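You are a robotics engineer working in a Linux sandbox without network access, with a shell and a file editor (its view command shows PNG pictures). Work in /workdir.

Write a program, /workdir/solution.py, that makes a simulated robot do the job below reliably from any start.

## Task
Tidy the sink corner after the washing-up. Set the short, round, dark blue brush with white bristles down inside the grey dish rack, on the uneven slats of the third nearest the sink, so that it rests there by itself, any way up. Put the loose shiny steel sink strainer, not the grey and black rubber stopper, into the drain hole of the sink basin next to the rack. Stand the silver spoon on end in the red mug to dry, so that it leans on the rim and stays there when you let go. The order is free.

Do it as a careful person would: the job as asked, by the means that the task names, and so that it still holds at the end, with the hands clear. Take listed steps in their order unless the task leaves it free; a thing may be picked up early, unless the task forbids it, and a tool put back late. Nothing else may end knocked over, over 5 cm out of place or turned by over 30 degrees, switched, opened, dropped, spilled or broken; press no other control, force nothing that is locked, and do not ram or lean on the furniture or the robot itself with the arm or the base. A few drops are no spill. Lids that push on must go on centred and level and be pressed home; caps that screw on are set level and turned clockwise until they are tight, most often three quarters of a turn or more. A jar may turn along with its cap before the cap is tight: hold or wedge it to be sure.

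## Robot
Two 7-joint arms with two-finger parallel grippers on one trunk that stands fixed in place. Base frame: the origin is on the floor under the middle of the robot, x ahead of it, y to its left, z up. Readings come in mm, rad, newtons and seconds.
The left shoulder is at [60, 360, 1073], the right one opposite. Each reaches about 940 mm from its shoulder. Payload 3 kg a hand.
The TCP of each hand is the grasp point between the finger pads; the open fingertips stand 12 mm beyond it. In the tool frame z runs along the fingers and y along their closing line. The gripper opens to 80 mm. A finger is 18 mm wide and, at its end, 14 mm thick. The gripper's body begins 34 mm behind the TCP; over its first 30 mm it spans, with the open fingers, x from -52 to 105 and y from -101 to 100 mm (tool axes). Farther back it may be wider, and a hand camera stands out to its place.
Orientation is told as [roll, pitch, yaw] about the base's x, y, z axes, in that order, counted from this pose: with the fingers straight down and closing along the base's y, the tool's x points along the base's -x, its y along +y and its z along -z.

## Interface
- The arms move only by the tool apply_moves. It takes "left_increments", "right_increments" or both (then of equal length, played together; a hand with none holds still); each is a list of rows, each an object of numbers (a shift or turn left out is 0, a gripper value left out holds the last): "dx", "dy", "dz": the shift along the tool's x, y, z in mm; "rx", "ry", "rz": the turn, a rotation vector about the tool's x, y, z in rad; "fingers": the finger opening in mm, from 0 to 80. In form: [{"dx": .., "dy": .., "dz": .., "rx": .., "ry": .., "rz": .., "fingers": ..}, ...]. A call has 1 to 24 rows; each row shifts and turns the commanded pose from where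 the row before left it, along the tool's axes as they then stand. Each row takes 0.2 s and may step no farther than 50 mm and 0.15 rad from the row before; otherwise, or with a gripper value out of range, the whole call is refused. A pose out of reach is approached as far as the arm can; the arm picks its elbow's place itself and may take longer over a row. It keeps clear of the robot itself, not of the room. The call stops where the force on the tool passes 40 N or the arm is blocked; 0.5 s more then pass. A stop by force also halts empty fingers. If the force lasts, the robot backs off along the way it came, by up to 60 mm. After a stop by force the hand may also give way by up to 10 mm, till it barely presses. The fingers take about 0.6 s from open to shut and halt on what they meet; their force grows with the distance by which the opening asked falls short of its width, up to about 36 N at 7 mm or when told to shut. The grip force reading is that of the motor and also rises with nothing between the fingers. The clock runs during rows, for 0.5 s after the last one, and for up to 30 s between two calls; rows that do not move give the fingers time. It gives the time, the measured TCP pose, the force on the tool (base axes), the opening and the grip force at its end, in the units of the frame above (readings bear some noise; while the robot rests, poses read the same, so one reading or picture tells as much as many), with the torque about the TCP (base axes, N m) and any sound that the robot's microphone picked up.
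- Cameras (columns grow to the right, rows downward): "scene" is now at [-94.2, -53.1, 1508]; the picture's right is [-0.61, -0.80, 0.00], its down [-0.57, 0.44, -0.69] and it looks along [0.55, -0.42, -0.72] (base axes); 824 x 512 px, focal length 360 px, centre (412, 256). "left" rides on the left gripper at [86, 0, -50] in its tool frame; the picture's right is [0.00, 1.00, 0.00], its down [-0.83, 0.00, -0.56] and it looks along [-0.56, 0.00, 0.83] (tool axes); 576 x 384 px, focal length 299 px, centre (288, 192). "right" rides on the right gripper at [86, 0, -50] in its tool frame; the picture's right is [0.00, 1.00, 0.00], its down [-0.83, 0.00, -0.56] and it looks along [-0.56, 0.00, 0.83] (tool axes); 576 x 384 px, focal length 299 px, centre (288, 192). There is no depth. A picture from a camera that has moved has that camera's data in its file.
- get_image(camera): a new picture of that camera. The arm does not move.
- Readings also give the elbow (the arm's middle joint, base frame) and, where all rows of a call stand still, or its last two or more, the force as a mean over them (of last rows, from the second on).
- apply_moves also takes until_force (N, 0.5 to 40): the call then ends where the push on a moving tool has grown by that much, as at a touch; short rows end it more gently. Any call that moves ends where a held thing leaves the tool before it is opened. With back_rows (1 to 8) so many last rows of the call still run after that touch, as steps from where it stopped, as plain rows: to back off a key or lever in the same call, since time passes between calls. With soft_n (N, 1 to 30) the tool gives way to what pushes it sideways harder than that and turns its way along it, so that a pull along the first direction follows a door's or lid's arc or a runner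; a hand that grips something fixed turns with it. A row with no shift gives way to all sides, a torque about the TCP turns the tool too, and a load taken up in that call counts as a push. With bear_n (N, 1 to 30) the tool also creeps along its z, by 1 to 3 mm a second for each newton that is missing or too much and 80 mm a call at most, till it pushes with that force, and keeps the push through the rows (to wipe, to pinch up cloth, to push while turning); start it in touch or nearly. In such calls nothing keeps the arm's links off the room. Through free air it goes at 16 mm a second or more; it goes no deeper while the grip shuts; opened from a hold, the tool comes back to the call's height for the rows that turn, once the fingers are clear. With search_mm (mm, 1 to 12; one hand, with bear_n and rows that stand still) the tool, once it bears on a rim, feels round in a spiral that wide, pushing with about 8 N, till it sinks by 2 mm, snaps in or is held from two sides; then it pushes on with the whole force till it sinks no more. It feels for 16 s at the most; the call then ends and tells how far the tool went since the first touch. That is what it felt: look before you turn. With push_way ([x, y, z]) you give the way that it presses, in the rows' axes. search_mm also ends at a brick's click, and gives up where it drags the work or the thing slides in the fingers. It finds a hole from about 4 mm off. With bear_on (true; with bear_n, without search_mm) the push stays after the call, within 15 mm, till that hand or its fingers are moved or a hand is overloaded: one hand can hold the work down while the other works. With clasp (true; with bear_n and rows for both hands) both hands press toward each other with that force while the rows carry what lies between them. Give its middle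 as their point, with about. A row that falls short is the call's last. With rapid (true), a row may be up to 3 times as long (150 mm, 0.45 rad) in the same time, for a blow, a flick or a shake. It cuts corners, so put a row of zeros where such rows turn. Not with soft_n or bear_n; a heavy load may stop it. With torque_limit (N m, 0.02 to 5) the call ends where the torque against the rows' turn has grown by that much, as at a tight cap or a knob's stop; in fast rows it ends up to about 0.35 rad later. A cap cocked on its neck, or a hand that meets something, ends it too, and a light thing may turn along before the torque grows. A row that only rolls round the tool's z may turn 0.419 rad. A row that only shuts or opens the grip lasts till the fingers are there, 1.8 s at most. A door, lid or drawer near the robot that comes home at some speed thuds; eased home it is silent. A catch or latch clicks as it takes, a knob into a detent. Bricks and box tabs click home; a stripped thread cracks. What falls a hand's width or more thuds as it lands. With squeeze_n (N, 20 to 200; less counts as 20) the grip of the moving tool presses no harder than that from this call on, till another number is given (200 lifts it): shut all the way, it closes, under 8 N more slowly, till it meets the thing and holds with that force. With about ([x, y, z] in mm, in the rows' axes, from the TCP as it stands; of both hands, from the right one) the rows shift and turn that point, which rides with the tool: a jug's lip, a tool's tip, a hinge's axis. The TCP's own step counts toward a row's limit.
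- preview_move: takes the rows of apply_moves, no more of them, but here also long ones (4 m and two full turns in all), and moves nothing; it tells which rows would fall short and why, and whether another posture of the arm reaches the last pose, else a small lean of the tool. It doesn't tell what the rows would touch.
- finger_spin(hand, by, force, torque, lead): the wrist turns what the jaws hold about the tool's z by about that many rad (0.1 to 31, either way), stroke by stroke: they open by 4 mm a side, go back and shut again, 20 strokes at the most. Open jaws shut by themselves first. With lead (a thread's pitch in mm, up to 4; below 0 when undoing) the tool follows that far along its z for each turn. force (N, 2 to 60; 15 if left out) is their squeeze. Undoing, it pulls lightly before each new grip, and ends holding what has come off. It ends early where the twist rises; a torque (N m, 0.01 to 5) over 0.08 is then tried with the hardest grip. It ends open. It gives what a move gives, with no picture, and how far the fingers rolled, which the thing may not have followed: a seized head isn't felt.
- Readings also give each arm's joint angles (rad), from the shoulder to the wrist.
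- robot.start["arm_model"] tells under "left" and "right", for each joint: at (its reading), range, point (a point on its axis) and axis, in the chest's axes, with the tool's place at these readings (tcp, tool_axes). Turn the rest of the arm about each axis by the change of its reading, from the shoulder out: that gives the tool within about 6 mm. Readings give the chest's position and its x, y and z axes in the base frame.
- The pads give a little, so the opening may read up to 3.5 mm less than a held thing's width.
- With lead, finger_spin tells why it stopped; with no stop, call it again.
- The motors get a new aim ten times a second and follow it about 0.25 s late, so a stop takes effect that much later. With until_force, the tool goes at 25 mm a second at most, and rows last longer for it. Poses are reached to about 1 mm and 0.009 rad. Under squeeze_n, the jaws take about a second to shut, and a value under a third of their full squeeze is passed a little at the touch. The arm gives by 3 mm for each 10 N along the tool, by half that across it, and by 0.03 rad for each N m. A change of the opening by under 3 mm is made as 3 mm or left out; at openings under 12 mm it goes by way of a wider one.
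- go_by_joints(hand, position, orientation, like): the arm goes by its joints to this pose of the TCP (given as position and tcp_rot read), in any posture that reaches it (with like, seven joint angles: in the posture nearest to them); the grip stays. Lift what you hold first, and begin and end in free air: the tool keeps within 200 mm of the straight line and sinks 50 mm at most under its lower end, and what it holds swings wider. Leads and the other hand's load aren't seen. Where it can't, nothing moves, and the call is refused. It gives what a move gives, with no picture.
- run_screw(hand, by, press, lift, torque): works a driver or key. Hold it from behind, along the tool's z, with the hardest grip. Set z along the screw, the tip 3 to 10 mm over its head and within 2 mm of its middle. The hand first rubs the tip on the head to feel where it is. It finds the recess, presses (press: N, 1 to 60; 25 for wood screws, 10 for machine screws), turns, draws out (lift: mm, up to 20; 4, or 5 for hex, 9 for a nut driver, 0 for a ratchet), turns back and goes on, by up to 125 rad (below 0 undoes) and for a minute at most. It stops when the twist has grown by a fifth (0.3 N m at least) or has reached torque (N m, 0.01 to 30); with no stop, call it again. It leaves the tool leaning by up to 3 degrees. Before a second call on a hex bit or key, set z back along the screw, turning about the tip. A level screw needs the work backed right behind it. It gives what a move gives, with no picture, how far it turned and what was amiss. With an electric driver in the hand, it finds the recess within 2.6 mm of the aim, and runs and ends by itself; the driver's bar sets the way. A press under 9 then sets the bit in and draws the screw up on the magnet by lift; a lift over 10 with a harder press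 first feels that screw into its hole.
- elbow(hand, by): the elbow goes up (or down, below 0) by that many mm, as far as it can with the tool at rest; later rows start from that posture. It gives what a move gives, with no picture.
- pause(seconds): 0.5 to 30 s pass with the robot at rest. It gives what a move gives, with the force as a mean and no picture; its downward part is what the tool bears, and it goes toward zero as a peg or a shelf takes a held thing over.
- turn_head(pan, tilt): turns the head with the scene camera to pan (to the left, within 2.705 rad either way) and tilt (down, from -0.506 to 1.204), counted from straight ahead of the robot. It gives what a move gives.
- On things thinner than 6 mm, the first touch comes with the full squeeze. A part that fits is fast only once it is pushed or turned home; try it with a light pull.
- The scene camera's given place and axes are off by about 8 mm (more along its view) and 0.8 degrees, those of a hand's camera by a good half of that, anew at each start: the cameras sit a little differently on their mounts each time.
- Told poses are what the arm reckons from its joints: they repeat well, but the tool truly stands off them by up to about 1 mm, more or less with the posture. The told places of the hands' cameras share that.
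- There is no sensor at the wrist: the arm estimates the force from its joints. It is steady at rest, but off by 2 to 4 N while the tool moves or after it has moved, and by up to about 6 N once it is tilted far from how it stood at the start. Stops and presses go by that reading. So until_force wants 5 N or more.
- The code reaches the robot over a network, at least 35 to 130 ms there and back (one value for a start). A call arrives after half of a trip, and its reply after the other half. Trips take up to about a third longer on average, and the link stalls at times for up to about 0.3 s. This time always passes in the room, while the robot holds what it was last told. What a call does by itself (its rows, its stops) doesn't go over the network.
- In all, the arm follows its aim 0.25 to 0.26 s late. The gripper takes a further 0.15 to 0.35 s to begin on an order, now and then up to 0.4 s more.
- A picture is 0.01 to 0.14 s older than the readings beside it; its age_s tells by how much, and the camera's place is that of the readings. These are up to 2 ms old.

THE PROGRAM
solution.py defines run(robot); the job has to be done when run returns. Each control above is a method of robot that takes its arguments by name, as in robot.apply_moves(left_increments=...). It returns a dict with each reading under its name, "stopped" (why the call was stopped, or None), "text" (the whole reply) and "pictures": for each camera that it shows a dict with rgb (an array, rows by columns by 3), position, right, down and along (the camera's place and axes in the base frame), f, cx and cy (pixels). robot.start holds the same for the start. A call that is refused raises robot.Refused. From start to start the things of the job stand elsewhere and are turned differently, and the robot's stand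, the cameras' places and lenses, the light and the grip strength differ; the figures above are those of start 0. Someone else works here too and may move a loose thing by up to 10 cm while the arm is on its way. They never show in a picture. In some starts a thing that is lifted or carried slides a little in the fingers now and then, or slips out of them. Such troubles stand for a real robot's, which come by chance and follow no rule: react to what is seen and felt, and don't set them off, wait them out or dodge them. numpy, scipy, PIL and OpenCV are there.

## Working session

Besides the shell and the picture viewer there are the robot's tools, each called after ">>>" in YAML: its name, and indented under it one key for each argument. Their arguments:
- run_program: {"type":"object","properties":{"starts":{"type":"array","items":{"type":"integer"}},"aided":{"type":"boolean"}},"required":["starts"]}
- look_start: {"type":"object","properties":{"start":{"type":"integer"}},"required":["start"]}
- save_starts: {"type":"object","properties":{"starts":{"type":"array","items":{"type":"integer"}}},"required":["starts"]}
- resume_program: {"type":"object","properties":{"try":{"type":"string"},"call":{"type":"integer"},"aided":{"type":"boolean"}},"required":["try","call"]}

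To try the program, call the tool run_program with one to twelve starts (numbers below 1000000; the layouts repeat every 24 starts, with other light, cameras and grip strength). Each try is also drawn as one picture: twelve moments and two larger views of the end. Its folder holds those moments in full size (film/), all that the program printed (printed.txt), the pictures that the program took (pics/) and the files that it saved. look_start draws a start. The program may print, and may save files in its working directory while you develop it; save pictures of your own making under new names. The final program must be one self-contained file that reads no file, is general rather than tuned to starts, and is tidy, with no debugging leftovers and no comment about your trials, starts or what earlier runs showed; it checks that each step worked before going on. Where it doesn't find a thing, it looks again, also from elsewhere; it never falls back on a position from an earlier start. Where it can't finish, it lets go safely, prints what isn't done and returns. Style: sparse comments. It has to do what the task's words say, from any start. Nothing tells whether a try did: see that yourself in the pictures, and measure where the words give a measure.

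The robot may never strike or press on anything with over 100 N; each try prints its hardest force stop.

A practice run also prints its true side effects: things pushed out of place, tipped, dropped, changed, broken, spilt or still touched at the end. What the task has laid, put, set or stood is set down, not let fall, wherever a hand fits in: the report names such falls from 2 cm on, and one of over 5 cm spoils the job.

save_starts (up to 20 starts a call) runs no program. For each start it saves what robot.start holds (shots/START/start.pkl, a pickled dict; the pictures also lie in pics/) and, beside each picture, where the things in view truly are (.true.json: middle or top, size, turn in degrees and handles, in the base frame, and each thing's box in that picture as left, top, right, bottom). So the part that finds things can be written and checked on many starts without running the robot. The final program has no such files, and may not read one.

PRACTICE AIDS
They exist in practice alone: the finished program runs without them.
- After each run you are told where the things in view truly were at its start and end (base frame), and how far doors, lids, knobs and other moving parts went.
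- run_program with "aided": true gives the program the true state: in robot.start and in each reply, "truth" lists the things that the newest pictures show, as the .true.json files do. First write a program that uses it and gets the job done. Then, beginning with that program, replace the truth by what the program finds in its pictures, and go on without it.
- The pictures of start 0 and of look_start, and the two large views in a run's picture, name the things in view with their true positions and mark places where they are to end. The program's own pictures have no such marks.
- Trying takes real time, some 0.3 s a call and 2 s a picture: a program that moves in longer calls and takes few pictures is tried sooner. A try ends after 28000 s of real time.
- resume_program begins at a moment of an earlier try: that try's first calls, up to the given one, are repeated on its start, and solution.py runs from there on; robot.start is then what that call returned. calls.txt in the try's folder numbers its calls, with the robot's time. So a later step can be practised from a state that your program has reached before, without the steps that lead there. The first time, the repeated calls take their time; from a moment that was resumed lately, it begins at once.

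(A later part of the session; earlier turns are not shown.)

```bash
cd /workdir && cat src/d_job.py
```

```text
# ---------------------------------------------------------------- looking

class Eyes:
    """Takes pictures from good places."""

    def __init__(self, body):
        self.body = body
        self.head = np.array(body.state["pictures"]["scene"]["position"])
        self.mounts = {}

    def picture(self, camera):
        body, arm = self.body, self.body.arms.get(camera)
        data = body.call("get_image", camera=camera)["pictures"][camera]
        fingers = finger_corners(*body.pose(arm), body.width(arm)) if arm else ()
        return Picture(data, self.mounts.get(camera, np.zeros(6)), fingers)

    def glance(self, target):
        x, y, z = target - self.head
        self.body.call("turn_head", pan=float(np.arctan2(y, x)), tilt=float(min(np.arctan2(-z, np.hypot(x, y)), 1.2)))
        return self.picture("scene")

    def view(self, arm, target, distance, way=UP, taken=()):
        """A hand camera's picture of the target, from about that way but apart from those taken."""
        room = self.body.room

        def build(x):
            yaw, tilt, roll, far = x.T
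            back = heading(yaw, tilt)
            rot = turn(back, roll) @ aim(CAMERA_ALONG, -back)
            sight = target + back[:, None] * (far[:, None] * np.linspace(0.3, 1, 6))[..., None]
            cost = (angle(back, way) / 22) ** 2 + ((far - distance) / 25) ** 2
            cost += (np.maximum(25 - room.gap(sight, ignore=[SPOON, STRAINER]).min(1), 0) / 6) ** 2
            for picture in taken:
                cost += (np.maximum(40 - angle(back, -picture.axes[:, 2]), 0) / 7) ** 2
            return (sight[:, -1] - rot @ CAMERA_AT)[:, None], rot[:, None], cost

        bounds = [(-180, 180), (0, 65), (-180, 180), (0.8 * distance, 1.5 * distance)]
        plan = self.body.choose(arm, bounds, build, 80, margin=30, stay=1.2)
        if plan is None:
            raise OutOfSight(f"the {arm.side} hand finds no place to look from")
        self.body.travel(arm, plan.q)
        return self.picture(arm.side)

    def views(self, arm, target, distance, way=UP, taken=()):
        first = self.view(arm, target, distance, way, taken)
        return [first, self.view(arm, target, distance, way, [first])]

    def calibrate(self, arm):
        """Find how the arm's camera sits on its mount; gives the pictures of the counter that it took."""
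        middle = self.body.room.drain + [-160, 480, COUNTER_Z]
        pictures, offset = [], None
        for y, distance in ((-80, 300), (10, 210), (90, 300), (-40, 230), (50, 260)):
            pictures.append(self.view(arm, middle + [-10, y, 0], distance, UP, pictures[-3:]))
            offset = mount_offset(pictures, middle) if len(pictures) > 2 else None
            if offset is not None:
                break
        self.mounts[arm.side] = np.zeros(6) if offset is None else offset
        for picture in pictures:
            picture.mount(self.mounts[arm.side])
        return pictures


# ---------------------------------------------------------------- the job

STATIONS = np.array([(225, 0, MAT_Z), (-170, 370, COUNTER_Z), (-170, 620, COUNTER_Z), (0, 0, BASIN_Z),
                     (105, 400, SLATS_Z), (-230, 100, DECK_Z), (50, 770, COUNTER_Z)])
NO_TURN = np.eye(3)[None]
Load = namedtuple("Load", "thing grasp held")


class Job:
    def __init__(self, robot):
        self.body = Body(robot)
        self.eyes = Eyes(self.body)
        self.room = None
        self.arm = None
        self.load = None
        self.places = {}
        self.checked = {}
        self.spoon_tried = False

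    # ------------------------------------------------------------ getting ready

    def clear_view(self):
        """Draw both hands back and out to the sides."""
        rows = {}
        for arm, side in zip(self.body.arms.values(), (-1, 1)):
            p, rot = self.body.pose(arm)
            back, out = np.array([300, p[1], 1250]), np.array([280, 600 * side, 1220])
            rows[f"{arm.side}_increments"] = [dict(zip(("dx", "dy", "dz"), (rot.T @ leg / n).tolist()))
                                              for leg, n in ((back - p, 9), (out - back, 15)) for _ in range(n)]
        self.body.call("apply_moves", **rows)

    def find_kitchen(self):
        pictures = [self.eyes.picture("scene")]
        poses = each_with_each(spread_out(np.array([600, -350, COUNTER_Z]), (300, 600), 10), NO_TURN)
        for y in (-100, 400, -600):
            pictures.append(self.eyes.glance(np.array([600, y, COUNTER_Z])))
            fit = search(KITCHEN_SHAPE, pictures, *poses, (20, 20, 15, 1, 1, 1), 12, 3)[0]
            if fit.score > 0.5:
                self.room = self.body.room = Room(fit.at)
                return
        raise Trouble("the sink was not found")

    def find_fixture(self, name, shape, middle, distance):
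        pictures = []
        for half in (51, 99, 150):
            pictures += self.eyes.views(self.arm, middle, distance)
            poses = each_with_each(spread_out(middle, half, 3), NO_TURN)
            fit = max(search(shape, pictures, *poses, (2, 2, 1, 0, 0, 1), 2, count=8),
                      key=lambda fit: fit.score - np.linalg.norm(fit.at - middle) / 1000)
            if fit.score > 0.28:
                return flat(fit.at)
        raise Trouble(f"the {name} was not found")

    def survey(self):
        self.clear_view()
        self.find_kitchen()
        room = self.room
        counter = room.drain + [-100, 450, COUNTER_Z]
        self.spot(MUG, [self.eyes.glance(counter)], counter, (200, 420))
        self.use(self.body.arms["right"])
        room.drain = self.find_fixture("drain", DRAIN_SHAPE, room.drain + UP * DRAIN_Z, 240)
        room.rack = self.find_fixture("rack", RACK_SHAPE, Room(room.drain).rack + UP * SLATS_Z, 370)
        ledge = room.drain + [220, 40, MAT_Z]
        pictures = self.eyes.views(self.arm, ledge, 340)
        for thing in (STOPPER, BRUSH, STRAINER):
            self.spot(thing, pictures, ledge, (110, 220))

    def park(self):
        """Move the working arm out of the other's way and the head's view."""
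        if self.arm is None:
            return
        side = [1, 1 if self.arm.side == "left" else -1, 1]

        def build(x):
            cost = ((x[:, :3] - [280, 600, 1200]) ** 2).sum(1) / 100 ** 2 + (x[:, 3] / 60) ** 2
            return (x[:, :3] * side)[:, None], (turn(UP, x[:, 3]) @ TOOL_DOWN)[:, None], cost

        sights = [(self.eyes.head, self.room.drain + station) for station in STATIONS[:4]]
        bounds = [(150, 420), (450, 800), (1120, 1320), (-90, 90)]
        plan = self.body.choose(self.arm, bounds, build, 80, margin=50, sights=sights)
        if plan is None:
            raise Trouble(f"no place to park the {self.arm.side} arm")
        self.body.travel(self.arm, plan.q)
        self.arm = None

    def use(self, arm):
        if arm is not self.arm:
            self.park()
            self.arm = arm
        if arm.side not in self.eyes.mounts:
            pictures = self.eyes.calibrate(arm)
            if SPOON not in self.places:
                self.spot(SPOON, pictures, self.room.drain + [-170, 540, COUNTER_Z], (120, 300))

    def look_at(self, target, distance, way=UP, taken=()):
        """Two pictures from the nearer hand."""
        self.use(min(self.body.arms.values(),
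                     key=lambda arm: np.linalg.norm(flat(target - arm.shoulder)) - 300 * (arm is self.arm)))
        if self.body.width(self.arm) < 70:
            self.body.grip(self.arm, 80)
        return self.eyes.views(self.arm, target, distance, way, taken)

    # ------------------------------------------------------------ finding things

    def note(self, thing, pose):
        self.places[thing] = pose
        self.room.things[thing] = thing.solids(pose)

    def seek(self, thing, pictures, middle, half):
        """The best fit of a thing at rest round the middle."""
        room = self.room
        places = spread_out(middle, half, 6)
        places[:, 2] = room.support(places)
        free = (room.over_top(places) > 0) & (room.gap(places + 25 * UP, ignore=[thing]) > 3)
        free &= np.linalg.norm(flat(places) - room.drain, axis=1) > 70
        if thing is STRAINER and STOPPER in self.places:
            free &= np.linalg.norm(flat(places - self.places[STOPPER].at), axis=1) > 50
        fits = [Fit(middle, np.eye(3), 0)]
        if free.any():
            fits += search(thing.shape, pictures, *thing.resting(places[free]), thing.play)
        if thing is STRAINER and np.linalg.norm(flat(middle) - room.drain) < 150:
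            fits += search(thing.shape, pictures, *in_drain(room.drain), np.multiply(thing.play, 0.6), 2)
        if thing is SPOON and self.spoon_tried:
            mug = self.seek(MUG, pictures, self.places[MUG].at, 114)
            if mug.score > MUG.sure:
                fits += search(DEEP_SPOON_SHAPE, pictures, *in_mug(mug), (3, 3, 3, 20, 5, 5), 2.5, 0.7, 8)
        fit = max(fits, key=lambda fit: fit.score)
        if thing is MUG:
            poses = each_with_each(fit.at[None], turn(UP, np.arange(0, 360, 6)))
            fit = fit._replace(rot=poses[1][match(HANDLE_SHAPE, pictures, *poses, 3).argmax()])
        return fit

    def spot(self, thing, pictures, middle, half):
        """Note where the thing seems to be in pictures from afar."""
        fit = self.seek(thing, pictures, middle, half)
        if fit.score > 0.8 * thing.sure:
            self.note(thing, fit)

    def inspect(self, thing, guess):
        """Measure the thing from close by; tells whether it is round about the guess."""
        doubted = []
        for _ in range(4):
            way = unit(UP + guess.rot[:, 2] * (thing is STRAINER and guess.rot[2, 2] > 0))
            pictures = self.look_at(guess.at, 190 if thing in (BRUSH, STRAINER) else 230, way, doubted)
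            fit = self.seek(thing, pictures, guess.at, 114)
            if fit.score > thing.sure and np.linalg.norm(fit.at - guess.at) < 60:
                self.note(thing, fit)
                return True
            if fit.score > thing.sure:
                guess = fit
            elif doubted:
                break
            else:
                doubted = pictures
        return False

    def find(self, thing):
        """Look where the thing was last, then all over the corner."""
        last = self.places.get(thing)
        with contextlib.suppress(OutOfSight):
            if last and self.inspect(thing, last):
                return self.places[thing]
        stations = self.room.drain + STATIONS
        start = last.at if last else stations[1 if thing in (SPOON, MUG) else 0]
        for station in sorted(stations, key=lambda station: np.linalg.norm(flat(station - start))):
            with contextlib.suppress(OutOfSight):
                guess = self.seek(thing, self.look_at(station, 320), station, 198)
                if guess.score > 0.75 * thing.sure and self.inspect(thing, guess):
                    return self.places[thing]
        raise Trouble(f"the {thing.name} was not found")

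    def confirm(self, thing):
        """Make sure that the thing still lies where it was measured."""
        pose, picture = self.places[thing], self.eyes.picture(self.arm.side)
        fit = refine(thing.shape, [picture], pose, np.multiply(thing.play, 0.3), (1.5, 0.8))
        before = self.checked.get(thing)
        disproved = before is not None and np.linalg.norm(before - pose.at) < 4
        if not disproved and (fit.score < 0.8 * thing.sure or np.linalg.norm(fit.at - pose.at) > 6):
            self.checked[thing] = pose.at
            raise Trouble(f"the {thing.name} is not where it was")

    # ------------------------------------------------------------ holding things

    def hold(self, thing, grasp, held):
        self.load = Load(thing, grasp, held)
        self.arm.load = thing.bulk(held)

    def let_go(self):
        """Open the fingers and note where the load has gone."""
        thing, _, held = self.load
        p, rot = self.body.pose(self.arm)
        self.load, self.arm.load = None, np.zeros((0, 4))
        self.note(thing, Pose(p + rot @ held.at, rot @ held.rot))
        self.body.grip(self.arm, thing.opening)

    def check_grip(self):
        if not self.load or self.body.width(self.arm) > self.load.thing.widths[0]:
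            return
        thing = self.load.thing
        self.let_go()
        below = flat(self.places[thing].at)
        self.note(thing, Pose(below + UP * (self.room.support(below) + thing.rests[0][0]), self.places[thing].rot))
        raise Trouble(f"the {thing.name} has slipped out of the fingers")

    def check_load(self):
        """See how the load sits between the fingers; tells whether that has changed."""
        self.check_grip()
        thing, grasp, held = self.load
        if not thing.loose:
            return False
        (p, rot), pictures = self.body.pose(self.arm), [self.eyes.picture(self.arm.side)]
        known = Pose(p + rot @ held.at, rot @ held.rot)
        pinch, turned = displaced(Pose(p, known.rot), rng.normal(size=(12000, 6)) * thing.loose)
        guesses = [known] + shortlist(thing.shape, pictures, pinch + turned @ (held.at @ held.rot), turned, 6, 0.8)
        play = np.maximum(np.divide(thing.loose, 5), 0.7)

        def strayed(fit):
            return np.linalg.norm(fit.at - known.at + (fit.rot - known.rot) @ thing.tip)

        fit = max((refine(thing.shape, pictures, guess, play, (1, 0.6, 0.4)) for guess in guesses),
                  key=lambda fit: fit.score - strayed(fit) / 400)
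        if strayed(fit) > thing.slack:
            self.hold(thing, grasp, Pose(rot.T @ (fit.at - p), rot.T @ fit.rot))
        return strayed(fit) > thing.slack

    def pick(self, thing, grasp):
        if grasp is None:
            raise Trouble(f"no way to take hold of the {thing.name}")
        body, arm = self.body, grasp.arm
        self.use(arm)
        body.grip(arm, thing.opening)
        with body.close_in(grasp):
            self.confirm(thing)
            body.move(arm, grasp.poses[3:1:-1], 15)
            self.confirm(thing)
            p, rot = grasp.poses[0]
            body.move(arm, [grasp.poses[1], (p - 5 * UP * (thing is SPOON), rot)], 4, touch=6)
            if np.linalg.norm(body.pose(arm)[0] - p) > 7:
                raise Trouble(f"the hand met something on its way to the {thing.name}")
            if thing is SPOON:
                body.shift(arm, UP)
            if not thing.widths[1] < body.grip(arm, 0, squeeze_n=thing.squeeze) < thing.widths[2]:
                body.grip(arm, thing.opening)
                raise Trouble(f"the fingers missed the {thing.name}")
            (p, rot), pose = body.pose(arm), self.places[thing]
            closing = np.array([0, 1, 0]) * np.copysign(1, rot[:, 1] @ pose.rot[:, 1])
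            self.hold(thing, grasp, Pose((pose.at - p) @ rot * [1, 0, 1], square(rot.T @ pose.rot[:, 2], closing)))
            del self.room.things[thing]
            body.shift(arm, 12 * UP, step=10)
        self.check_load()

    def lower(self, plan, beyond=10):
        """Down a plan's chain till the load rests; gives how far short of the plan that was."""
        body = self.body
        (p, rot), (above, _) = plan.poses[:2]
        body.move(plan.arm, [plan.poses[1], (p + beyond * unit(p - above), rot)], 4, touch=6)
        self.check_grip()
        return (body.pose(plan.arm)[0] - p)[2]

    def put(self, planner, settle, target_moved=lambda: False):
        """Carry the load to its place, planning anew while it or its target shifts."""
        thing = self.load.thing
        for replans in range(3, -1, -1):
            if self.body.width(self.arm) < thing.widths[1]:
                self.put_back()
                raise Trouble(f"the {thing.name} has twisted between the fingers")
            plan = planner(self.body, self.arm, self.load.held)
            if plan is None:
                self.put_back()
                raise Trouble(f"no way to set the {thing.name} down")
            with self.body.close_in(plan):
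                if any([self.check_load() and replans, target_moved()]):
                    continue
                self.body.move(self.arm, plan.poses[3:1:-1], 15)
                if any([self.check_load() and replans, target_moved()]):
                    continue
                return settle(plan)
        raise Trouble(f"the place for the {thing.name} keeps shifting")

    def put_back(self):
        grasp = self.load.grasp
        with self.body.close_in(grasp):
            self.body.move(self.arm, grasp.poses[3:1:-1], 15)
            self.lower(grasp)
            self.let_go()

    # ------------------------------------------------------------ the three steps; each tells whether it is done

    def brush(self):
        if not self.load:
            pose = self.find(BRUSH)
            x, y, z = pose.at - self.room.rack
            if abs(x) < 128 and -168 < y < -35 and z < SLATS_Z + 60:
                return True
            self.pick(BRUSH, brush_grasp(self.body, self.arm, pose))

        def settle(plan):
            if self.lower(plan) > 30:
                raise Trouble("the brush met something above the slats")
            self.let_go()

        self.put(brush_set_down, settle)
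        return False

    def strainer(self):
        if not self.load:
            pose = self.find(STRAINER)
            if pose.at[2] < SEATED_Z + 6 and angle(pose.rot[:, 2], UP) < 9:
                return True
            self.pick(STRAINER, strainer_grasp(self.body, self.arm, pose))
        seat = angle(self.load.held.rot[:, 2], -UP) < 25

        def settle(plan):
            short = self.lower(plan)
            if short > 35:
                raise Trouble("the strainer met something above the drain")
            if seat and short > 12:
                self.feel_for_hole(plan)
            self.let_go()

        self.put(functools.partial(strainer_set_down, seat=seat), settle)
        return False

    def feel_for_hole(self, plan):
        """Dab the strainer's pin round about till it sinks into the hole of the drain."""
        body, arm = self.body, self.arm
        (p, rot), seat = body.pose(arm), plan.poses[0][0][2]
        for aside in np.vstack([3 * heading(np.arange(0, 360, 60)), 5.5 * heading(np.arange(15, 360, 30))]):
            body.move(arm, [(body.pose(arm)[0] + 6 * UP, rot), (p + aside + 5 * UP, rot)], 6)
            body.move(arm, [(flat(p + aside) + UP * (seat - 5), rot)], 2, touch=5)
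            if body.pose(arm)[0][2] < seat + 10:
                return

    def spoon(self):
        if not self.load:
            if self.spoon_tried:
                self.room.things[SPOON] = [(self.places[MUG].at + 80 * UP, UP, 95, 48)]
            spoon = self.find(SPOON)
            if spoon.at[2] > MUG_FLOOR_Z + 60:
                return True
            mug = self.find(MUG)
            self.park()
            self.aim_head_at_mug()
            self.pick(SPOON, self.best_spoon_grasp(spoon, mug))

        def settle(plan):
            self.spoon_tried = True
            if self.lower(plan, 3) > 20:
                raise Trouble("the spoon met something above the floor of the mug")
            self.let_go()
            self.body.shift(self.arm, -45 * self.body.pose(self.arm)[1][:, 2], step=15)
            self.body.shift(self.arm, 70 * UP)

        self.put(lambda *known: spoon_set_down(*known, self.places[MUG]), settle, self.mug_moved)
        return False

    def best_spoon_grasp(self, spoon, mug):
        options = [(np.inf, None)]
        for arm, flip in itertools.product(self.body.arms.values(), (1, -1)):
            grasp = spoon_grasp(self.body, arm, spoon, flip)
            if grasp:
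                p, rot = grasp.poses[0]
                down = spoon_set_down(self.body, arm, Pose(rot.T @ (spoon.at - p), rot.T @ spoon.rot), mug)
                options.append((grasp.cost + (down.cost if down else 200), grasp))
        return min(options, key=lambda option: option[0])[1]

    def mug_seen_by_head(self, picture):
        places = spread_out(self.places[MUG].at - UP * MUG.rests[0][0], 132, 6)
        return search(MUG.shape, [picture], *MUG.resting(places), MUG.play, 5, 1.5, 3)[0]

    def aim_head_at_mug(self):
        """Turn the head to the mug and line its camera up with the hand's measure."""
        mug = self.places[MUG]
        self.eyes.mounts.pop("scene", None)
        picture = self.eyes.glance(mug.at)
        error = mug.at - self.mug_seen_by_head(picture).at
        if np.linalg.norm(error) > 40:
            raise Trouble("the mug is not where it was")
        self.eyes.mounts["scene"] = np.r_[error @ picture.told, 0, 0, 0]

    def mug_moved(self):
        mug, fit = self.places[MUG], self.mug_seen_by_head(self.eyes.picture("scene"))
        moved = fit.score > 1.3 * MUG.sure and np.linalg.norm(flat(fit.at - mug.at)) > 8
        if moved:
            self.note(MUG, Pose(flat(fit.at) + UP * mug.at[2], mug.rot))
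        return moved

    def attempt(self, step):
        """Repeat a step till it is seen to be done."""
        for _ in range(9):
            try:
                self.check_grip()
                if step():
                    return True
            except Trouble as trouble:
                print(f"{step.__name__}: {trouble}")
        if self.load:
            with contextlib.suppress(Trouble):
                self.put_back()
        return False


def run(robot):
    job = Job(robot)
    left = {job.brush: "the brush is not in the rack", job.strainer: "the strainer is not in the drain",
            job.spoon: "the spoon is not in the mug"}
    try:
        job.survey()
        for step in list(left):
            if not job.load and job.attempt(step):
                del left[step]
        job.park()
    except Trouble as trouble:
        print(trouble)
    print("Not done: " + "; ".join(left.values()) + "." if left else "Done.")
```

```bash
cd /workdir && tail -5 src/a_motion.py && cat src/b_vision.py && cat devlog.py && cat v2.py && cat rep.py && cat build.py ed.py
```

```text
            for _ in range(3):
                inmost = plan.poses[0][0]
                out = np.linalg.norm(self.pose(plan.arm)[0] - inmost) + 3
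                with contextlib.suppress(Trouble):
                    self.move(plan.arm, [pose for pose in plan.poses if np.linalg.norm(pose[0] - inmost) > out], 15)


# ---------------------------------------------------------------- pictures

Pose = namedtuple("Pose", "at rot")
Fit = namedtuple("Fit", "at rot score")


def blur(image, sigma):
    return cv2.GaussianBlur(image, (0, 0), sigma)


def sample(image, uv):
    uv = (uv - 0.5).astype(np.float32)
    return cv2.remap(image, uv, None, cv2.INTER_LINEAR, borderValue=0)


class Picture:
    """A picture with its camera, and the edges and tints that models are matched to."""

    def __init__(self, data, mount=np.zeros(6), fingers=()):
        self.data, self.fingers = data, fingers
        self.told = Rotation.from_matrix(np.array([data["right"], data["down"], data["along"]]).T).as_matrix()
        self.centre = np.array([data["cx"], data["cy"]], np.float32)
        self.f = float(data["f"])
        self.fields = {}
        self.mount(mount)

    def mount(self, offset):
        """Correct the camera's place by a shift (mm) and a turn (mrad) in its own axes."""
        self.eye = self.data["position"] + self.told @ offset[:3]
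        self.axes = self.told @ Rotation.from_rotvec(offset[3:6] / 1000).as_matrix()

    def project(self, points):
        local = (points - self.eye) @ self.axes
        return self.centre + self.f * local[..., :2] / np.maximum(local[..., 2:], 1)

    def shows(self, points, border=8):
        return (np.abs(self.project(points) - self.centre) < self.centre - border).all(-1)

    def on_level(self, uv, z):
        rays = np.c_[(uv - self.centre) / self.f, np.ones(len(uv))] @ self.axes.T
        return self.eye + rays * (z - self.eye[2]) / rays[:, 2:]

    def free(self):
        """1 where the robot's own fingers are not in the way."""
        mask = np.ones(np.shape(self.data["rgb"])[:2], np.float32)
        for corners in self.fingers:
            cv2.fillConvexPoly(mask, cv2.convexHull(np.int32(self.project(corners))), 0)
        return mask[..., None]

    def logs(self):
        rgb = np.asarray(self.data["rgb"], np.float32)
        return np.log(blur(rgb, 0.7) + 0.12 * rgb.mean())

    def edges(self):
        """Each pixel's edge as the cosine and sine of twice its direction, times its clearness."""
        gx, gy = (cv2.Scharr(self.logs, -1, *order) / 32 for order in ((1, 0), (0, 1)))
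        double = np.dstack([(gx * gx - gy * gy).mean(2), (2 * gx * gy).mean(2)])
        power = np.linalg.norm(double, axis=2)
        size = np.sqrt(power)
        clear = size / (cv2.dilate(size, np.ones((3, 3))) + max(1.5 * np.median(size), 0.012))
        return double * (clear ** 2 / (power + 1e-9))[..., None] * self.free

    def tints(self):
        """How blue, how red and how light each pixel is."""
        r, g, b = np.moveaxis(self.logs, 2, 0)
        light = self.logs.mean(2)
        blue = b - np.maximum(r, g)
        red = r - np.maximum(g, b)
        return np.dstack([np.clip((blue - np.median(blue) - 0.2) / 0.2, 0, 1),
                          np.clip((red - 0.45) / 0.35, 0, 1),
                          np.tanh((light - cv2.blur(light, (81, 81))) / 0.5)]) * self.free

    def field(self, reach):
        """Edges and tints, spread so that they are felt from about reach pixels away."""
        level = int(np.clip(np.round(2 * np.log2(reach / 0.6)), 0, 9))
        if level not in self.fields:
            sigma = 0.6 * 2 ** (level / 2)
            edges = blur(self.edges, sigma) - 0.9 * blur(self.edges, 2 * sigma + 3)
            edges *= np.float32(np.hypot(1.2, sigma) * 1.7)
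            size = np.linalg.norm(edges, axis=2, keepdims=True) + 1e-6
            self.fields[level] = edges * np.tanh(size) / size, blur(self.tints, sigma / 2)
        return self.fields[level]


def finger_corners(p, rot, width):
    """Corners of the convex pieces that cover the two fingers."""
    tip, bend, root = (10, 0.5, 16.5, 12.5), (11, 0.5, 21, -13), (15, 12, 42, -42)
    pieces = [np.array([(sx * x, width / 2 + y - 1, z) for x, *ys, z in piece for sx in (1, -1) for y in ys])
              for piece in ((tip, bend), (bend, root))]
    return [p + (piece * [1, side, 1]) @ rot.T for piece in pieces for side in (1, -1)]


def mount_offset(pictures, middle):
    """A hand camera's offset on its mount, from the speckles of the counter seen from several sides."""
    scale, half, patch, slack = 0.8, 190, 20, 26
    steps = np.arange(-half, half, scale)
    grid = np.dstack([*np.meshgrid(middle[0] + steps, middle[1] + steps, indexing="ij"),
                      np.full((len(steps),) * 2, COUNTER_Z)])
    maps = []
    for picture in pictures:
        grey = sample(picture.logs.mean(2), picture.project(grid))
        maps.append((np.clip(blur(grey, 1) - blur(grey, 5), -0.08, 0.08), picture.shows(grid, 30)))
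    pairs = []
    spots = list(itertools.product(range(patch + slack, len(steps) - patch - slack, 22), repeat=2))
    for a, b in itertools.combinations(range(len(pictures)), 2):
        found = []
        for i, j in spots:
            if not (maps[a][1][i, j] and maps[b][1][i, j]):
                continue
            window, piece = (maps[k][0][i - n:i + n + 1, j - n:j + n + 1] for k, n in ((b, patch + slack), (a, patch)))
            match = cv2.matchTemplate(window, piece, cv2.TM_CCOEFF_NORMED)
            u, v = np.unravel_index(match.argmax(), match.shape)
            rivals = match.copy()
            rivals[max(u - 4, 0):u + 5, max(v - 4, 0):v + 5] = 0
            if match[u, v] > max(0.5, rivals.max() / 0.7) and 0 < min(u, v) and max(u, v) < 2 * slack:
                fine = [(lo - hi) / (2 * (lo - 2 * mid + hi))
                        for lo, mid, hi in (match[u - 1:u + 2, v], match[u, v - 1:v + 2])]
                shift = np.array([u - slack + fine[0], v - slack + fine[1], 0]) * scale
                found.append((pictures[a].project(grid[i, j]), pictures[b].project(grid[i, j] + shift)))
        if len(found) > 3:
            pairs.append((pictures[a], pictures[b], np.array(found)))
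    if len(pairs) < 3:
        return None

    play = np.array([[4.5, 4.5, 8, 8, 8, 8]] + [[0.5, 0.5, 0.5, 1.5, 1.5, 1.5]] * len(pictures))

    def misses(x, soft):
        offsets = x.reshape(-1, 6) * play
        for picture, own in zip(pictures, offsets[1:]):
            picture.mount(offsets[0] + own)
        apart = np.concatenate([b.project(a.on_level(uv[:, 0], COUNTER_Z)) - uv[:, 1] for a, b, uv in pairs]).ravel()
        return np.r_[x, np.sign(apart) * np.sqrt(np.log1p((apart / soft) ** 2))]

    rough = least_squares(misses, np.zeros(play.size), args=(3,))
    fine = least_squares(misses, rough.x, args=(0.4,))
    doubt = np.sqrt(np.diag(np.linalg.inv(fine.jac.T @ fine.jac)))[:3] * play[0, :3]
    return fine.x[:6] * play[0] if doubt.max() < 2 and np.median(np.abs(fine.fun)) < 0.5 else None


# ---------------------------------------------------------------- shapes

BLUE, RED, LIGHT = np.eye(3)
Look = namedtuple("Look", "points tangents weights spots tints")


def trace(points, step, weight=1.0):
    """Points along a line of corners, with their directions and weights."""
    points = np.array(points, float)
    run = np.r_[0, np.cumsum(np.linalg.norm(np.diff(points, axis=0), axis=1))]
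    n = max(round(run[-1] / step), 1)
    at = (np.arange(n) + 0.5) * run[-1] / n
    ahead, middle, behind = (np.stack([np.interp(at + d, run, c) for c in points.T], 1) for d in (1, 0, -1))
    return middle, unit(ahead - behind), np.full(n, weight)


def ring(radius, z):
    return heading(np.linspace(0, 360, 73)) * radius + UP * z


def frame(x0, x1, y0, y1, z, rounding):
    corners = [(x1 - rounding, y1 - rounding), (x0 + rounding, y1 - rounding),
               (x0 + rounding, y0 + rounding), (x1 - rounding, y0 + rounding)]
    line = np.vstack([[x, y, z] + rounding * heading(90 * k + np.linspace(0, 90, 7))
                      for k, (x, y) in enumerate(corners)])
    return np.vstack([line, line[0]])


class Outline:
    """A shape whose edges are the same from every side."""

    def __init__(self, traces, spots=(), tints=()):
        points, tangents, weights = map(np.concatenate, zip(*traces))
        self.look = Look(points, tangents, weights / weights.sum(),
                         np.reshape(spots, (-1, 3)), np.reshape(tints, (-1, 3)) / max(len(spots), 1))

    def seen(self, eye, at, rot, alike):
        yield np.arange(len(at)), rot, self.look


class Turned:
    """A shape turned about z; its profile lists radius, height, crease and the tint up to the next point."""

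    def __init__(self, profile, step, colour):
        self.rh = np.array([p[:2] for p in profile], float)
        self.creases = [p[2] for p in profile]
        self.tints = [p[3] if len(p) > 3 else None for p in profile]
        self.step, self.colour = step, colour
        self.solid = np.zeros((800, 320), np.uint8)
        cv2.fillPoly(self.solid, [np.int32(self.rh * 4 + [0, 400])], 1)

    def visible(self, points, normals, eye):
        path = (points + 0.6 * normals)[:, None] + unit(eye - points)[:, None] * np.geomspace(1, 130, 70)[:, None]
        cells = np.stack([np.hypot(path[..., 0], path[..., 1]), path[..., 2]], -1) * 4 + [0, 400]
        return ~sample(self.solid, cells).any(1)

    @functools.cache
    def look(self, polar, distance):
        """The creases, outlines and tinted spots that show from an eye in the x-z plane."""
        eye = heading(0, polar) * distance
        runs = np.diff(self.rh, axis=0)
        outward = unit(runs[:, ::-1] * [1, -1])
        edges, spots = [], []
        for k, (r, h) in enumerate(self.rh[1:-1], 1):
            points, tangents, _ = trace(ring(r, h), self.step)
            before, after = (unit(flat(points)) * nr + UP * nh for nr, nh in outward[k - 1:k + 1])
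            outline = dot(before, eye - points) * dot(after, eye - points) < 0
            edges.append((points, tangents, np.maximum(self.creases[k], outline), unit(before + after)))
        for k, (nr, nh) in enumerate(outward):
            (r0, h0), (r1, h1) = self.rh[k:k + 2]
            graze = (nr * r0 + nh * (h0 - eye[2])) / (nr * eye[0] + 1e-9)
            for side in (1, -1) if abs(graze) < 1 and nr > 0 else ():
                out = np.array([graze, side * np.sqrt(1 - graze ** 2), 0])
                length = np.linalg.norm(runs[k])
                points, tangents, weights = trace([out * r0 + UP * h0, out * r1 + UP * h1], self.step)
                edges.append((points, tangents, weights * length / len(points) / self.step,
                              np.tile(out * nr + UP * nh, (len(points), 1))))
            if self.tints[k] is not None:
                for r, h in trace(self.rh[k:k + 2], 2 * self.step)[0]:
                    points = trace(ring(r, h), 2 * self.step)[0]
                    normals = unit(flat(points)) * nr + UP * nh
                    facing = dot(normals, unit(eye - points))
                    shown = (facing > 0.15) & self.visible(points, normals, eye)
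                    tints = np.outer(facing[shown], self.tints[k]) * min(np.linalg.norm(runs[k]), 9)
                    spots.append((points[shown], tints))
        points, tangents, weights, normals = map(np.concatenate, zip(*edges))
        weights = weights * np.linalg.norm(np.cross(tangents, unit(eye - points)), axis=1)
        shown = self.visible(points, normals, eye) & (weights > 0)
        places, tints = map(np.concatenate, zip(*spots))
        return Look(points[shown], tangents[shown], weights[shown] / weights[shown].sum(),
                    places, tints * self.colour / (np.abs(tints).sum() + 20))

    def seen(self, eye, at, rot, alike):
        axis, toward = rot[:, :, 2], eye - at
        near = across(toward + 1e-3, axis)
        facing = np.stack([near, np.cross(axis, near), axis], -1)
        coarse = 3 if alike else 10
        keys = np.round(angle(toward, axis) / coarse) * coarse * 100
        keys += np.round(4 * np.log(np.linalg.norm(toward, axis=1)))
        for key in keys[:1] if alike else np.unique(keys):
            group = np.arange(len(at)) if alike else np.flatnonzero(keys == key)
            yield group, facing[group], self.look(key // 100, np.exp(key % 100 / 4))


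def match(shape, pictures, at, rot, reach, thin=1, alike=False):
    """How well each pose of a shape agrees with the pictures, to within reach mm."""
    score, in_view = np.zeros((2, len(at)))
    for picture in pictures:
        shown = np.flatnonzero(picture.shows(at, -100))
        if not len(shown):
            continue
        depth = np.median((at[shown] - picture.eye) @ picture.axes[:, 2])
        edges, tints = picture.field(reach * picture.f / max(depth, 50))
        for part in np.array_split(shown, len(shown) // 20000 + 1):
            for group, facing, look in shape.seen(picture.eye, at[part], rot[part], alike):
                group = part[group]
                turned = (picture.axes.T @ facing).astype(np.float32).swapaxes(0, 1)
                origin = ((at[group] - picture.eye) @ picture.axes).astype(np.float32).T[:, :, None]

                def pixels(points):
                    x, y, z = turned @ points.T.astype(np.float32) + origin
                    z = np.maximum(z, 1)
                    return x / z, y / z, np.stack([x / z, y / z], -1) * picture.f + picture.centre

                x, y, uv = pixels(look.points[::thin])
                tx, ty, tz = turned @ look.tangents[::thin].T.astype(np.float32)
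                du, dv = tx - x * tz, ty - y * tz
                edge = sample(edges, uv)
                agree = (edge[..., 0] * (dv * dv - du * du) - edge[..., 1] * 2 * du * dv) / (du * du + dv * dv + 1e-6)
                total = agree @ look.weights[::thin]
                if len(look.spots):
                    tint = sample(tints, pixels(look.spots[::thin])[2])
                    total += np.einsum("nmk,mk->n", tint, look.tints[::thin])
                score[group] += total * thin
                in_view[group] += sample(picture.free, uv) @ look.weights[::thin] * thin
    return score / np.maximum(in_view, 0.35 if len(pictures) == 1 else 1.4)


def displaced(pose, x):
    """Poses shifted along and turned about a pose's own axes, in mm and degrees."""
    return pose.at + x[:, :3] @ pose.rot.T, pose.rot @ Rotation.from_rotvec(x[:, 3:], degrees=True).as_matrix()


def refine(shape, pictures, pose, play, reaches):
    """Climb from a pose to the best fit within about that play."""
    mean, root = np.zeros(6), np.eye(6)
    for reach in np.repeat(reaches, 4):
        x = mean + rng.normal(size=(110, 6)) @ root.T
        x[0] = mean
        score = match(shape, pictures, *displaced(pose, x * play), reach, alike=True) - 0.002 * (x ** 2).sum(1)
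        best = x[np.argsort(-score)[:12]]
        root = np.linalg.cholesky(0.4 * root @ root.T + 0.05 * (best - mean).T @ (best - mean))
        mean = best.mean(0)
    at, rot = displaced(pose, mean[None] * play)
    return Fit(at[0], rot[0], match(shape, pictures, at, rot, reaches[-1], alike=True)[0])


def shortlist(shape, pictures, at, rot, count, reach=4):
    """The best of many poses, no two alike."""
    keep = np.argsort(-match(shape, pictures, at, rot, reach * 1.3, thin=5))[:max(len(at) // 25, 1500)]
    at, rot = at[keep], rot[keep]
    score = match(shape, pictures, at, rot, reach)
    found = []
    while len(found) < count and np.isfinite(score.max()):
        i = score.argmax()
        found.append(Pose(at[i], rot[i]))
        apart = np.linalg.norm(at - at[i], axis=1) / reach
        score[apart < 10] *= 0.85
        score[(apart < 3) & (np.abs(rot - rot[i]).max((1, 2)) < 0.5)] = -np.inf
    return found


def search(shape, pictures, at, rot, play, reach=3.5, finest=0.5, count=5):
    """The best fits that many poses lead to, the best one first."""
    reaches = np.geomspace(reach, finest, 4)
    fits = [refine(shape, pictures, pose, play, reaches) for pose in shortlist(shape, pictures, at, rot, count, reach)]
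    return sorted(fits, key=lambda fit: -fit.score)


def spread_out(middle, half, step):
    xs, ys = (np.arange(-h, h + 1, step) for h in np.broadcast_to(half, 2))
    return middle + np.array([(x, y, 0) for x in xs for y in ys], float)


def each_with_each(places, rots):
    return np.repeat(places, len(rots), 0), np.tile(rots, (len(places), 1, 1))

# ---- development logging
import pickle,time,traceback
np.set_printoptions(suppress=True,precision=1,linewidth=170)
LOG=[]; TR={}; J=[]; OUT=open('dev.txt','w')
def say(*a): print(f"{J[0].body.state['t']:.0f}" if J else '',*a,file=OUT,flush=True)
NAMES={'brush':'palm brush','strainer':'basket strainer','spoon':'spoon','mug':'mug','stopper':'disposer stopper'}
def true(th):
    name=NAMES[th.name]
    if name not in TR: return None
    t=TR[name]; C=np.array(t['centre'])
    if name=='palm brush':
        a=heading(t['yaw']-90) if 60<t['tilt']<120 else UP*(-1 if t['tilt']<60 else 1)
        bt=TR.get('brush soap button')
        if bt and 40<np.linalg.norm(C-bt['centre'])<55: a=unit(C-bt['centre'])
        return Pose(C,aim(UP,a))
    if name=='basket strainer': return Pose(C,aim(UP,unit(np.array(t['handles'][0])-C)))
    if name=='mug': return Pose(C-18.5*heading(t['yaw']),turn(UP,t['yaw']))
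    if name=='spoon':
        x=unit(C-t['handles'][0]); return Pose(C,aim(np.array([1.,0,0]),x))
    return Pose(C,np.eye(3))
def err(th,p):
    T=true(th)
    if T is None: return ''
    k=0 if th in (SPOON,MUG) else 2
    return f"err {p.at-T.at} {angle(p.rot[:,k],T.rot[:,k]):.0f}d"
def wrap(owner,name,after):
    f=getattr(owner,name) if not isinstance(owner,dict) else owner[name]
    def g(*a,**k):
        t=time.process_time()
        try: r=f(*a,**k)
        except Trouble as e:
            if name in('call','confirm','check_grip','route','move'): say('TROUBLE',name,str(e)[:160],'w',J[0].arm and J[0].body.width(J[0].arm))
            raise
        after(r,time.process_time()-t,*a,**k); return r
    g.__name__=name
    if isinstance(owner,dict): owner[name]=g
    else: setattr(owner,name,g)
def truth(r):
    if 'truth' in r: TR.update({t['name']+('' if 'centre' in t else '_top'):t for t in r['truth']})
def a_call(r,t,s,control,**k):
    truth(r)
    if r.get('stopped') and 'until_force' not in k: say('stopped',control,r['stopped'][:150])
wrap(Body,'call',a_call)
def a_pic(r,t,s,cam):
    st=[f.name for f in traceback.extract_stack() if f.name not in('g','picture','view','views','run','attempt','<module>','_run')][-4:]
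    r.index=len(LOG)
    LOG.append(dict(tag=' '.join(st[:-1]),cam=cam,pic=r.data,mount=s.mounts.get(cam,np.zeros(6)),known=dict(TR),state={k:v for k,v in s.body.state.items() if k.startswith(('left_','right_','t')) and k not in('truth','text')},load=J[0].load and (J[0].load.thing.name,tuple(J[0].load.held)),places={t.name:tuple(p[:2]) for t,p in J[0].places.items()},drain=J[0].room and J[0].room.drain))
wrap(Eyes,'picture',a_pic)
wrap(Eyes,'calibrate',lambda r,t,s,arm:say('mount',arm.side,len(r),s.mounts[arm.side]))
wrap(Job,'find_kitchen',lambda r,t,s:say('kitchen',s.room.drain))
def a_search(r,t,shape,P,*a,**k):
    for n in ('KITCHEN','DRAIN','RACK'):
        if shape is globals()[n+'_SHAPE']: say(n,[p.index for p in P],r[0].at,round(r[0].score,2),[round(float(f.score),2) for f in r if np.linalg.norm(f.at-r[0].at)>(40 if n[0]=='K' else 8)][:1],f'{t:.1f}s')
wrap(globals(),'search',a_search)
wrap(Job,'seek',lambda r,t,s,th,P,m,h:say('seek',th.name,[p.index for p in P],(r.at-s.room.drain).round(),'tilt',angle(r.rot[:,2],UP).round(),round(r.score,2),err(th,r),f'{t:.1f}s'))
def a_refine(r,t,shape,P,pose,spread,reaches):
    if tuple(reaches)==(1.5,.8): say('  confirm',P[0].index,round(r.score,2),np.linalg.norm(r.at-pose.at).round(1))
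wrap(globals(),'refine',a_refine)
for n in ('confirm','check_grip'): wrap(Job,n,lambda *a,**k:0)
for n in ('route','move'): wrap(Body,n,lambda *a,**k:0)
for n in ('brush_grasp','brush_set_down','strainer_grasp','strainer_set_down','spoon_grasp','spoon_set_down'):
    wrap(globals(),n,lambda r,t,b,arm,*a,n=n,**k:say(' ',n,arm.side[0],*((r.x[:4],'gap',round(r.gap,1),'cost',round(r.cost,1)) if r else ['NONE']),k or ''))
def a_load(r,t,s):
    th,g,h=s.load; p,R=s.body.pose(s.arm); say('  load',len(LOG)-1,'CHANGED' if r else '',h.at,'w',s.body.width(s.arm),err(th,Pose(p+R@h.at,R@h.rot)) if th.loose else '')
wrap(Job,'check_load',a_load)
wrap(Job,'lower',lambda r,t,s,*a:say('  lowered',round(r,1),'w',s.body.width(s.arm)))
wrap(Job,'feel_for_hole',lambda r,t,s,plan:say('  FELT',s.body.pose(s.arm)[0]-plan.poses[0][0]))
wrap(Job,'mug_seen_by_head',lambda r,t,s,P:say('  head',P.index,r.at-s.places[MUG].at,round(r.score,2)))
_init=Job.__init__
def init(s,robot): _init(s,robot); J[:]=[s]; truth(robot.start)
Job.__init__=init
_run=run
def run(robot):
    try: _run(robot)
    finally:
        say('end'); pickle.dump(dict(log=LOG,D=J[0].room and J[0].room.drain),open('log.pkl','wb'))
import sys,pickle,time,glob,os
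for f in ('a_motion','b_vision','things','c_job','d_job'): exec(open(f'/workdir/src/{f}.py').read())
np.set_printoptions(suppress=True,precision=1,linewidth=170)
def runs(pat): return sorted(os.path.basename(os.path.dirname(f)) for f in glob.glob(f'/workdir/runs/{pat}*/log.pkl'))
def log(run): return pickle.load(open(f'/workdir/runs/{run}/log.pkl','rb'))
def toolpose(e):
    s=e['state']; c=e['cam']; return np.array(s[c+'_position']),Rotation.from_euler('xyz',s[c+'_tcp_rot']).as_matrix()@TOOL_DOWN
def pic(L,i):
    e=L['log'][i]; c=e['cam']; m=e['mount'] if c=='scene' else [x['mount'] for x in L['log'] if x['cam']==c][-1]
    return Picture({k:(np.array(v) if isinstance(v,list) else v) for k,v in e['pic'].items()},m,finger_corners(*toolpose(e),e['state'][c+'_gripper_width']) if c!='scene' else ())
def tagged(L,w): return [i for i,e in enumerate(L['log']) if w in e['tag']]
def draw(P,shape=None,pose=None,scale=1.,g=.7,txt=''):
    rgb=np.asarray(P.data['rgb']); im=cv2.resize((255*np.clip(rgb[:,:,::-1]/np.percentile(rgb,99.5),0,1)**g).astype(np.uint8),None,fx=scale,fy=scale,interpolation=cv2.INTER_CUBIC if scale>1 else cv2.INTER_AREA)
    if shape:
        for _,f,look in shape.seen(P.eye,pose[0][None],pose[1][None],True):
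            for p in P.project(pose[0]+look.points@f[0].T)*scale:
                if np.abs(p).max()<5000: cv2.circle(im,(int(p[0]),int(p[1])),1,(0,255,0),-1)
    cv2.putText(im,txt,(3,12),0,.45,(0,255,255),1); return im
def overlay(P,shape,pose,half=70,size=288,g=.6,txt=''):
    pose=Pose(*pose[:2]); uv=P.project(pose.at); z=(pose.at-P.eye)@P.axes[:,2]; s=size/(2*half*P.f/max(z,60))
    M=np.array([[-s,0,size/2+s*(uv[0]-.5)],[0,-s,size/2+s*(uv[1]-.5)]])
    rgb=np.asarray(P.data['rgb']); im=cv2.warpAffine((255*np.clip(rgb[:,:,::-1]/np.percentile(rgb,99),0,1)**g).astype(np.uint8),M,(size,size),flags=cv2.INTER_CUBIC)
    for _,f,look in shape.seen(P.eye,pose.at[None],pose.rot[None],True) if shape else ():
        for p in (P.project(pose.at+look.points@f[0].T)-.5)@M[:,:2].T+M[:,2]:
            if 0<=p[0]<size-1 and 0<=p[1]<size-1: im[int(round(p[1])),int(round(p[0]))]=(0,255,0)
    cv2.putText(im,txt,(3,12),0,.4,(0,255,255),1)
    return im
def sheet(ims,cols=6):
    ims=list(ims); h,w=ims[0].shape[:2]; ims=[cv2.resize(i,(w,h)) for i in ims]
    while len(ims)%cols: ims.append(ims[0]*0)
    cv2.imwrite('/tmp/a.png',np.vstack([np.hstack(ims[i:i+cols]) for i in range(0,len(ims),cols)]))
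import sys,glob,re
for f in sorted(glob.glob(f'/workdir/runs/{sys.argv[1]}*/dev.txt')):
    n=0; print("==",f.split('/')[-2])
    for l in open(f):
        w=l.split()
        keep=any(k in l for k in("TROUBLE","stopped go",'CHANGED','FELT','NONE'))
        m=re.search(r'err \[(.*?)\] (\d+)d',l)
        if m:
            e=[float(x) for x in m.group(1).split()]
            if 'seek' in l and len(re.search(r'\[(.*?)\]',l).group(1).split())==2 and (max(map(abs,e))>3.2 or int(m.group(2))>6): keep=True
            if 'load' in l and (max(map(abs,e))>4 or int(m.group(2))>6): keep=True
        m=re.search(r'cost ([\d.]+)',l)
        if m and float(m.group(1))>25 and 'spoon' not in l: keep=True
        m=re.search(r'lowered (\S+)',l)
        if m and abs(float(m.group(1)))>5: keep=True
        n+=keep and "seek" in l
        if keep and ("seek" not in l or n<5): print(l.rstrip().replace("; the commanded pose is now the measured one","")[:150])
import sys
src=''.join(open(f'/workdir/src/{f}.py').read() for f in ('a_motion','b_vision','things','c_job','d_job'))
open('/workdir/final.py','w').write(src)
if len(sys.argv)>1 and sys.argv[1]=='dev': src+=open('/workdir/devlog.py').read()
open('/workdir/solution.py','w').write(src)
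print([i+1 for i,l in enumerate(open('/workdir/final.py')) if len(l)>121], len(src.splitlines()))
def sub(path,*pairs):
    path='/workdir/'+path; s=open(path).read()
    for a,b in pairs:
        if isinstance(a,tuple):
            i=s.index(a[0]); j=s.index(a[1],i) if a[1] else len(s); s=s[:i]+b+s[j:]
        else:
            assert a in s,(path,a); s=s.replace(a,b)
    open(path,'w').write(s)
```

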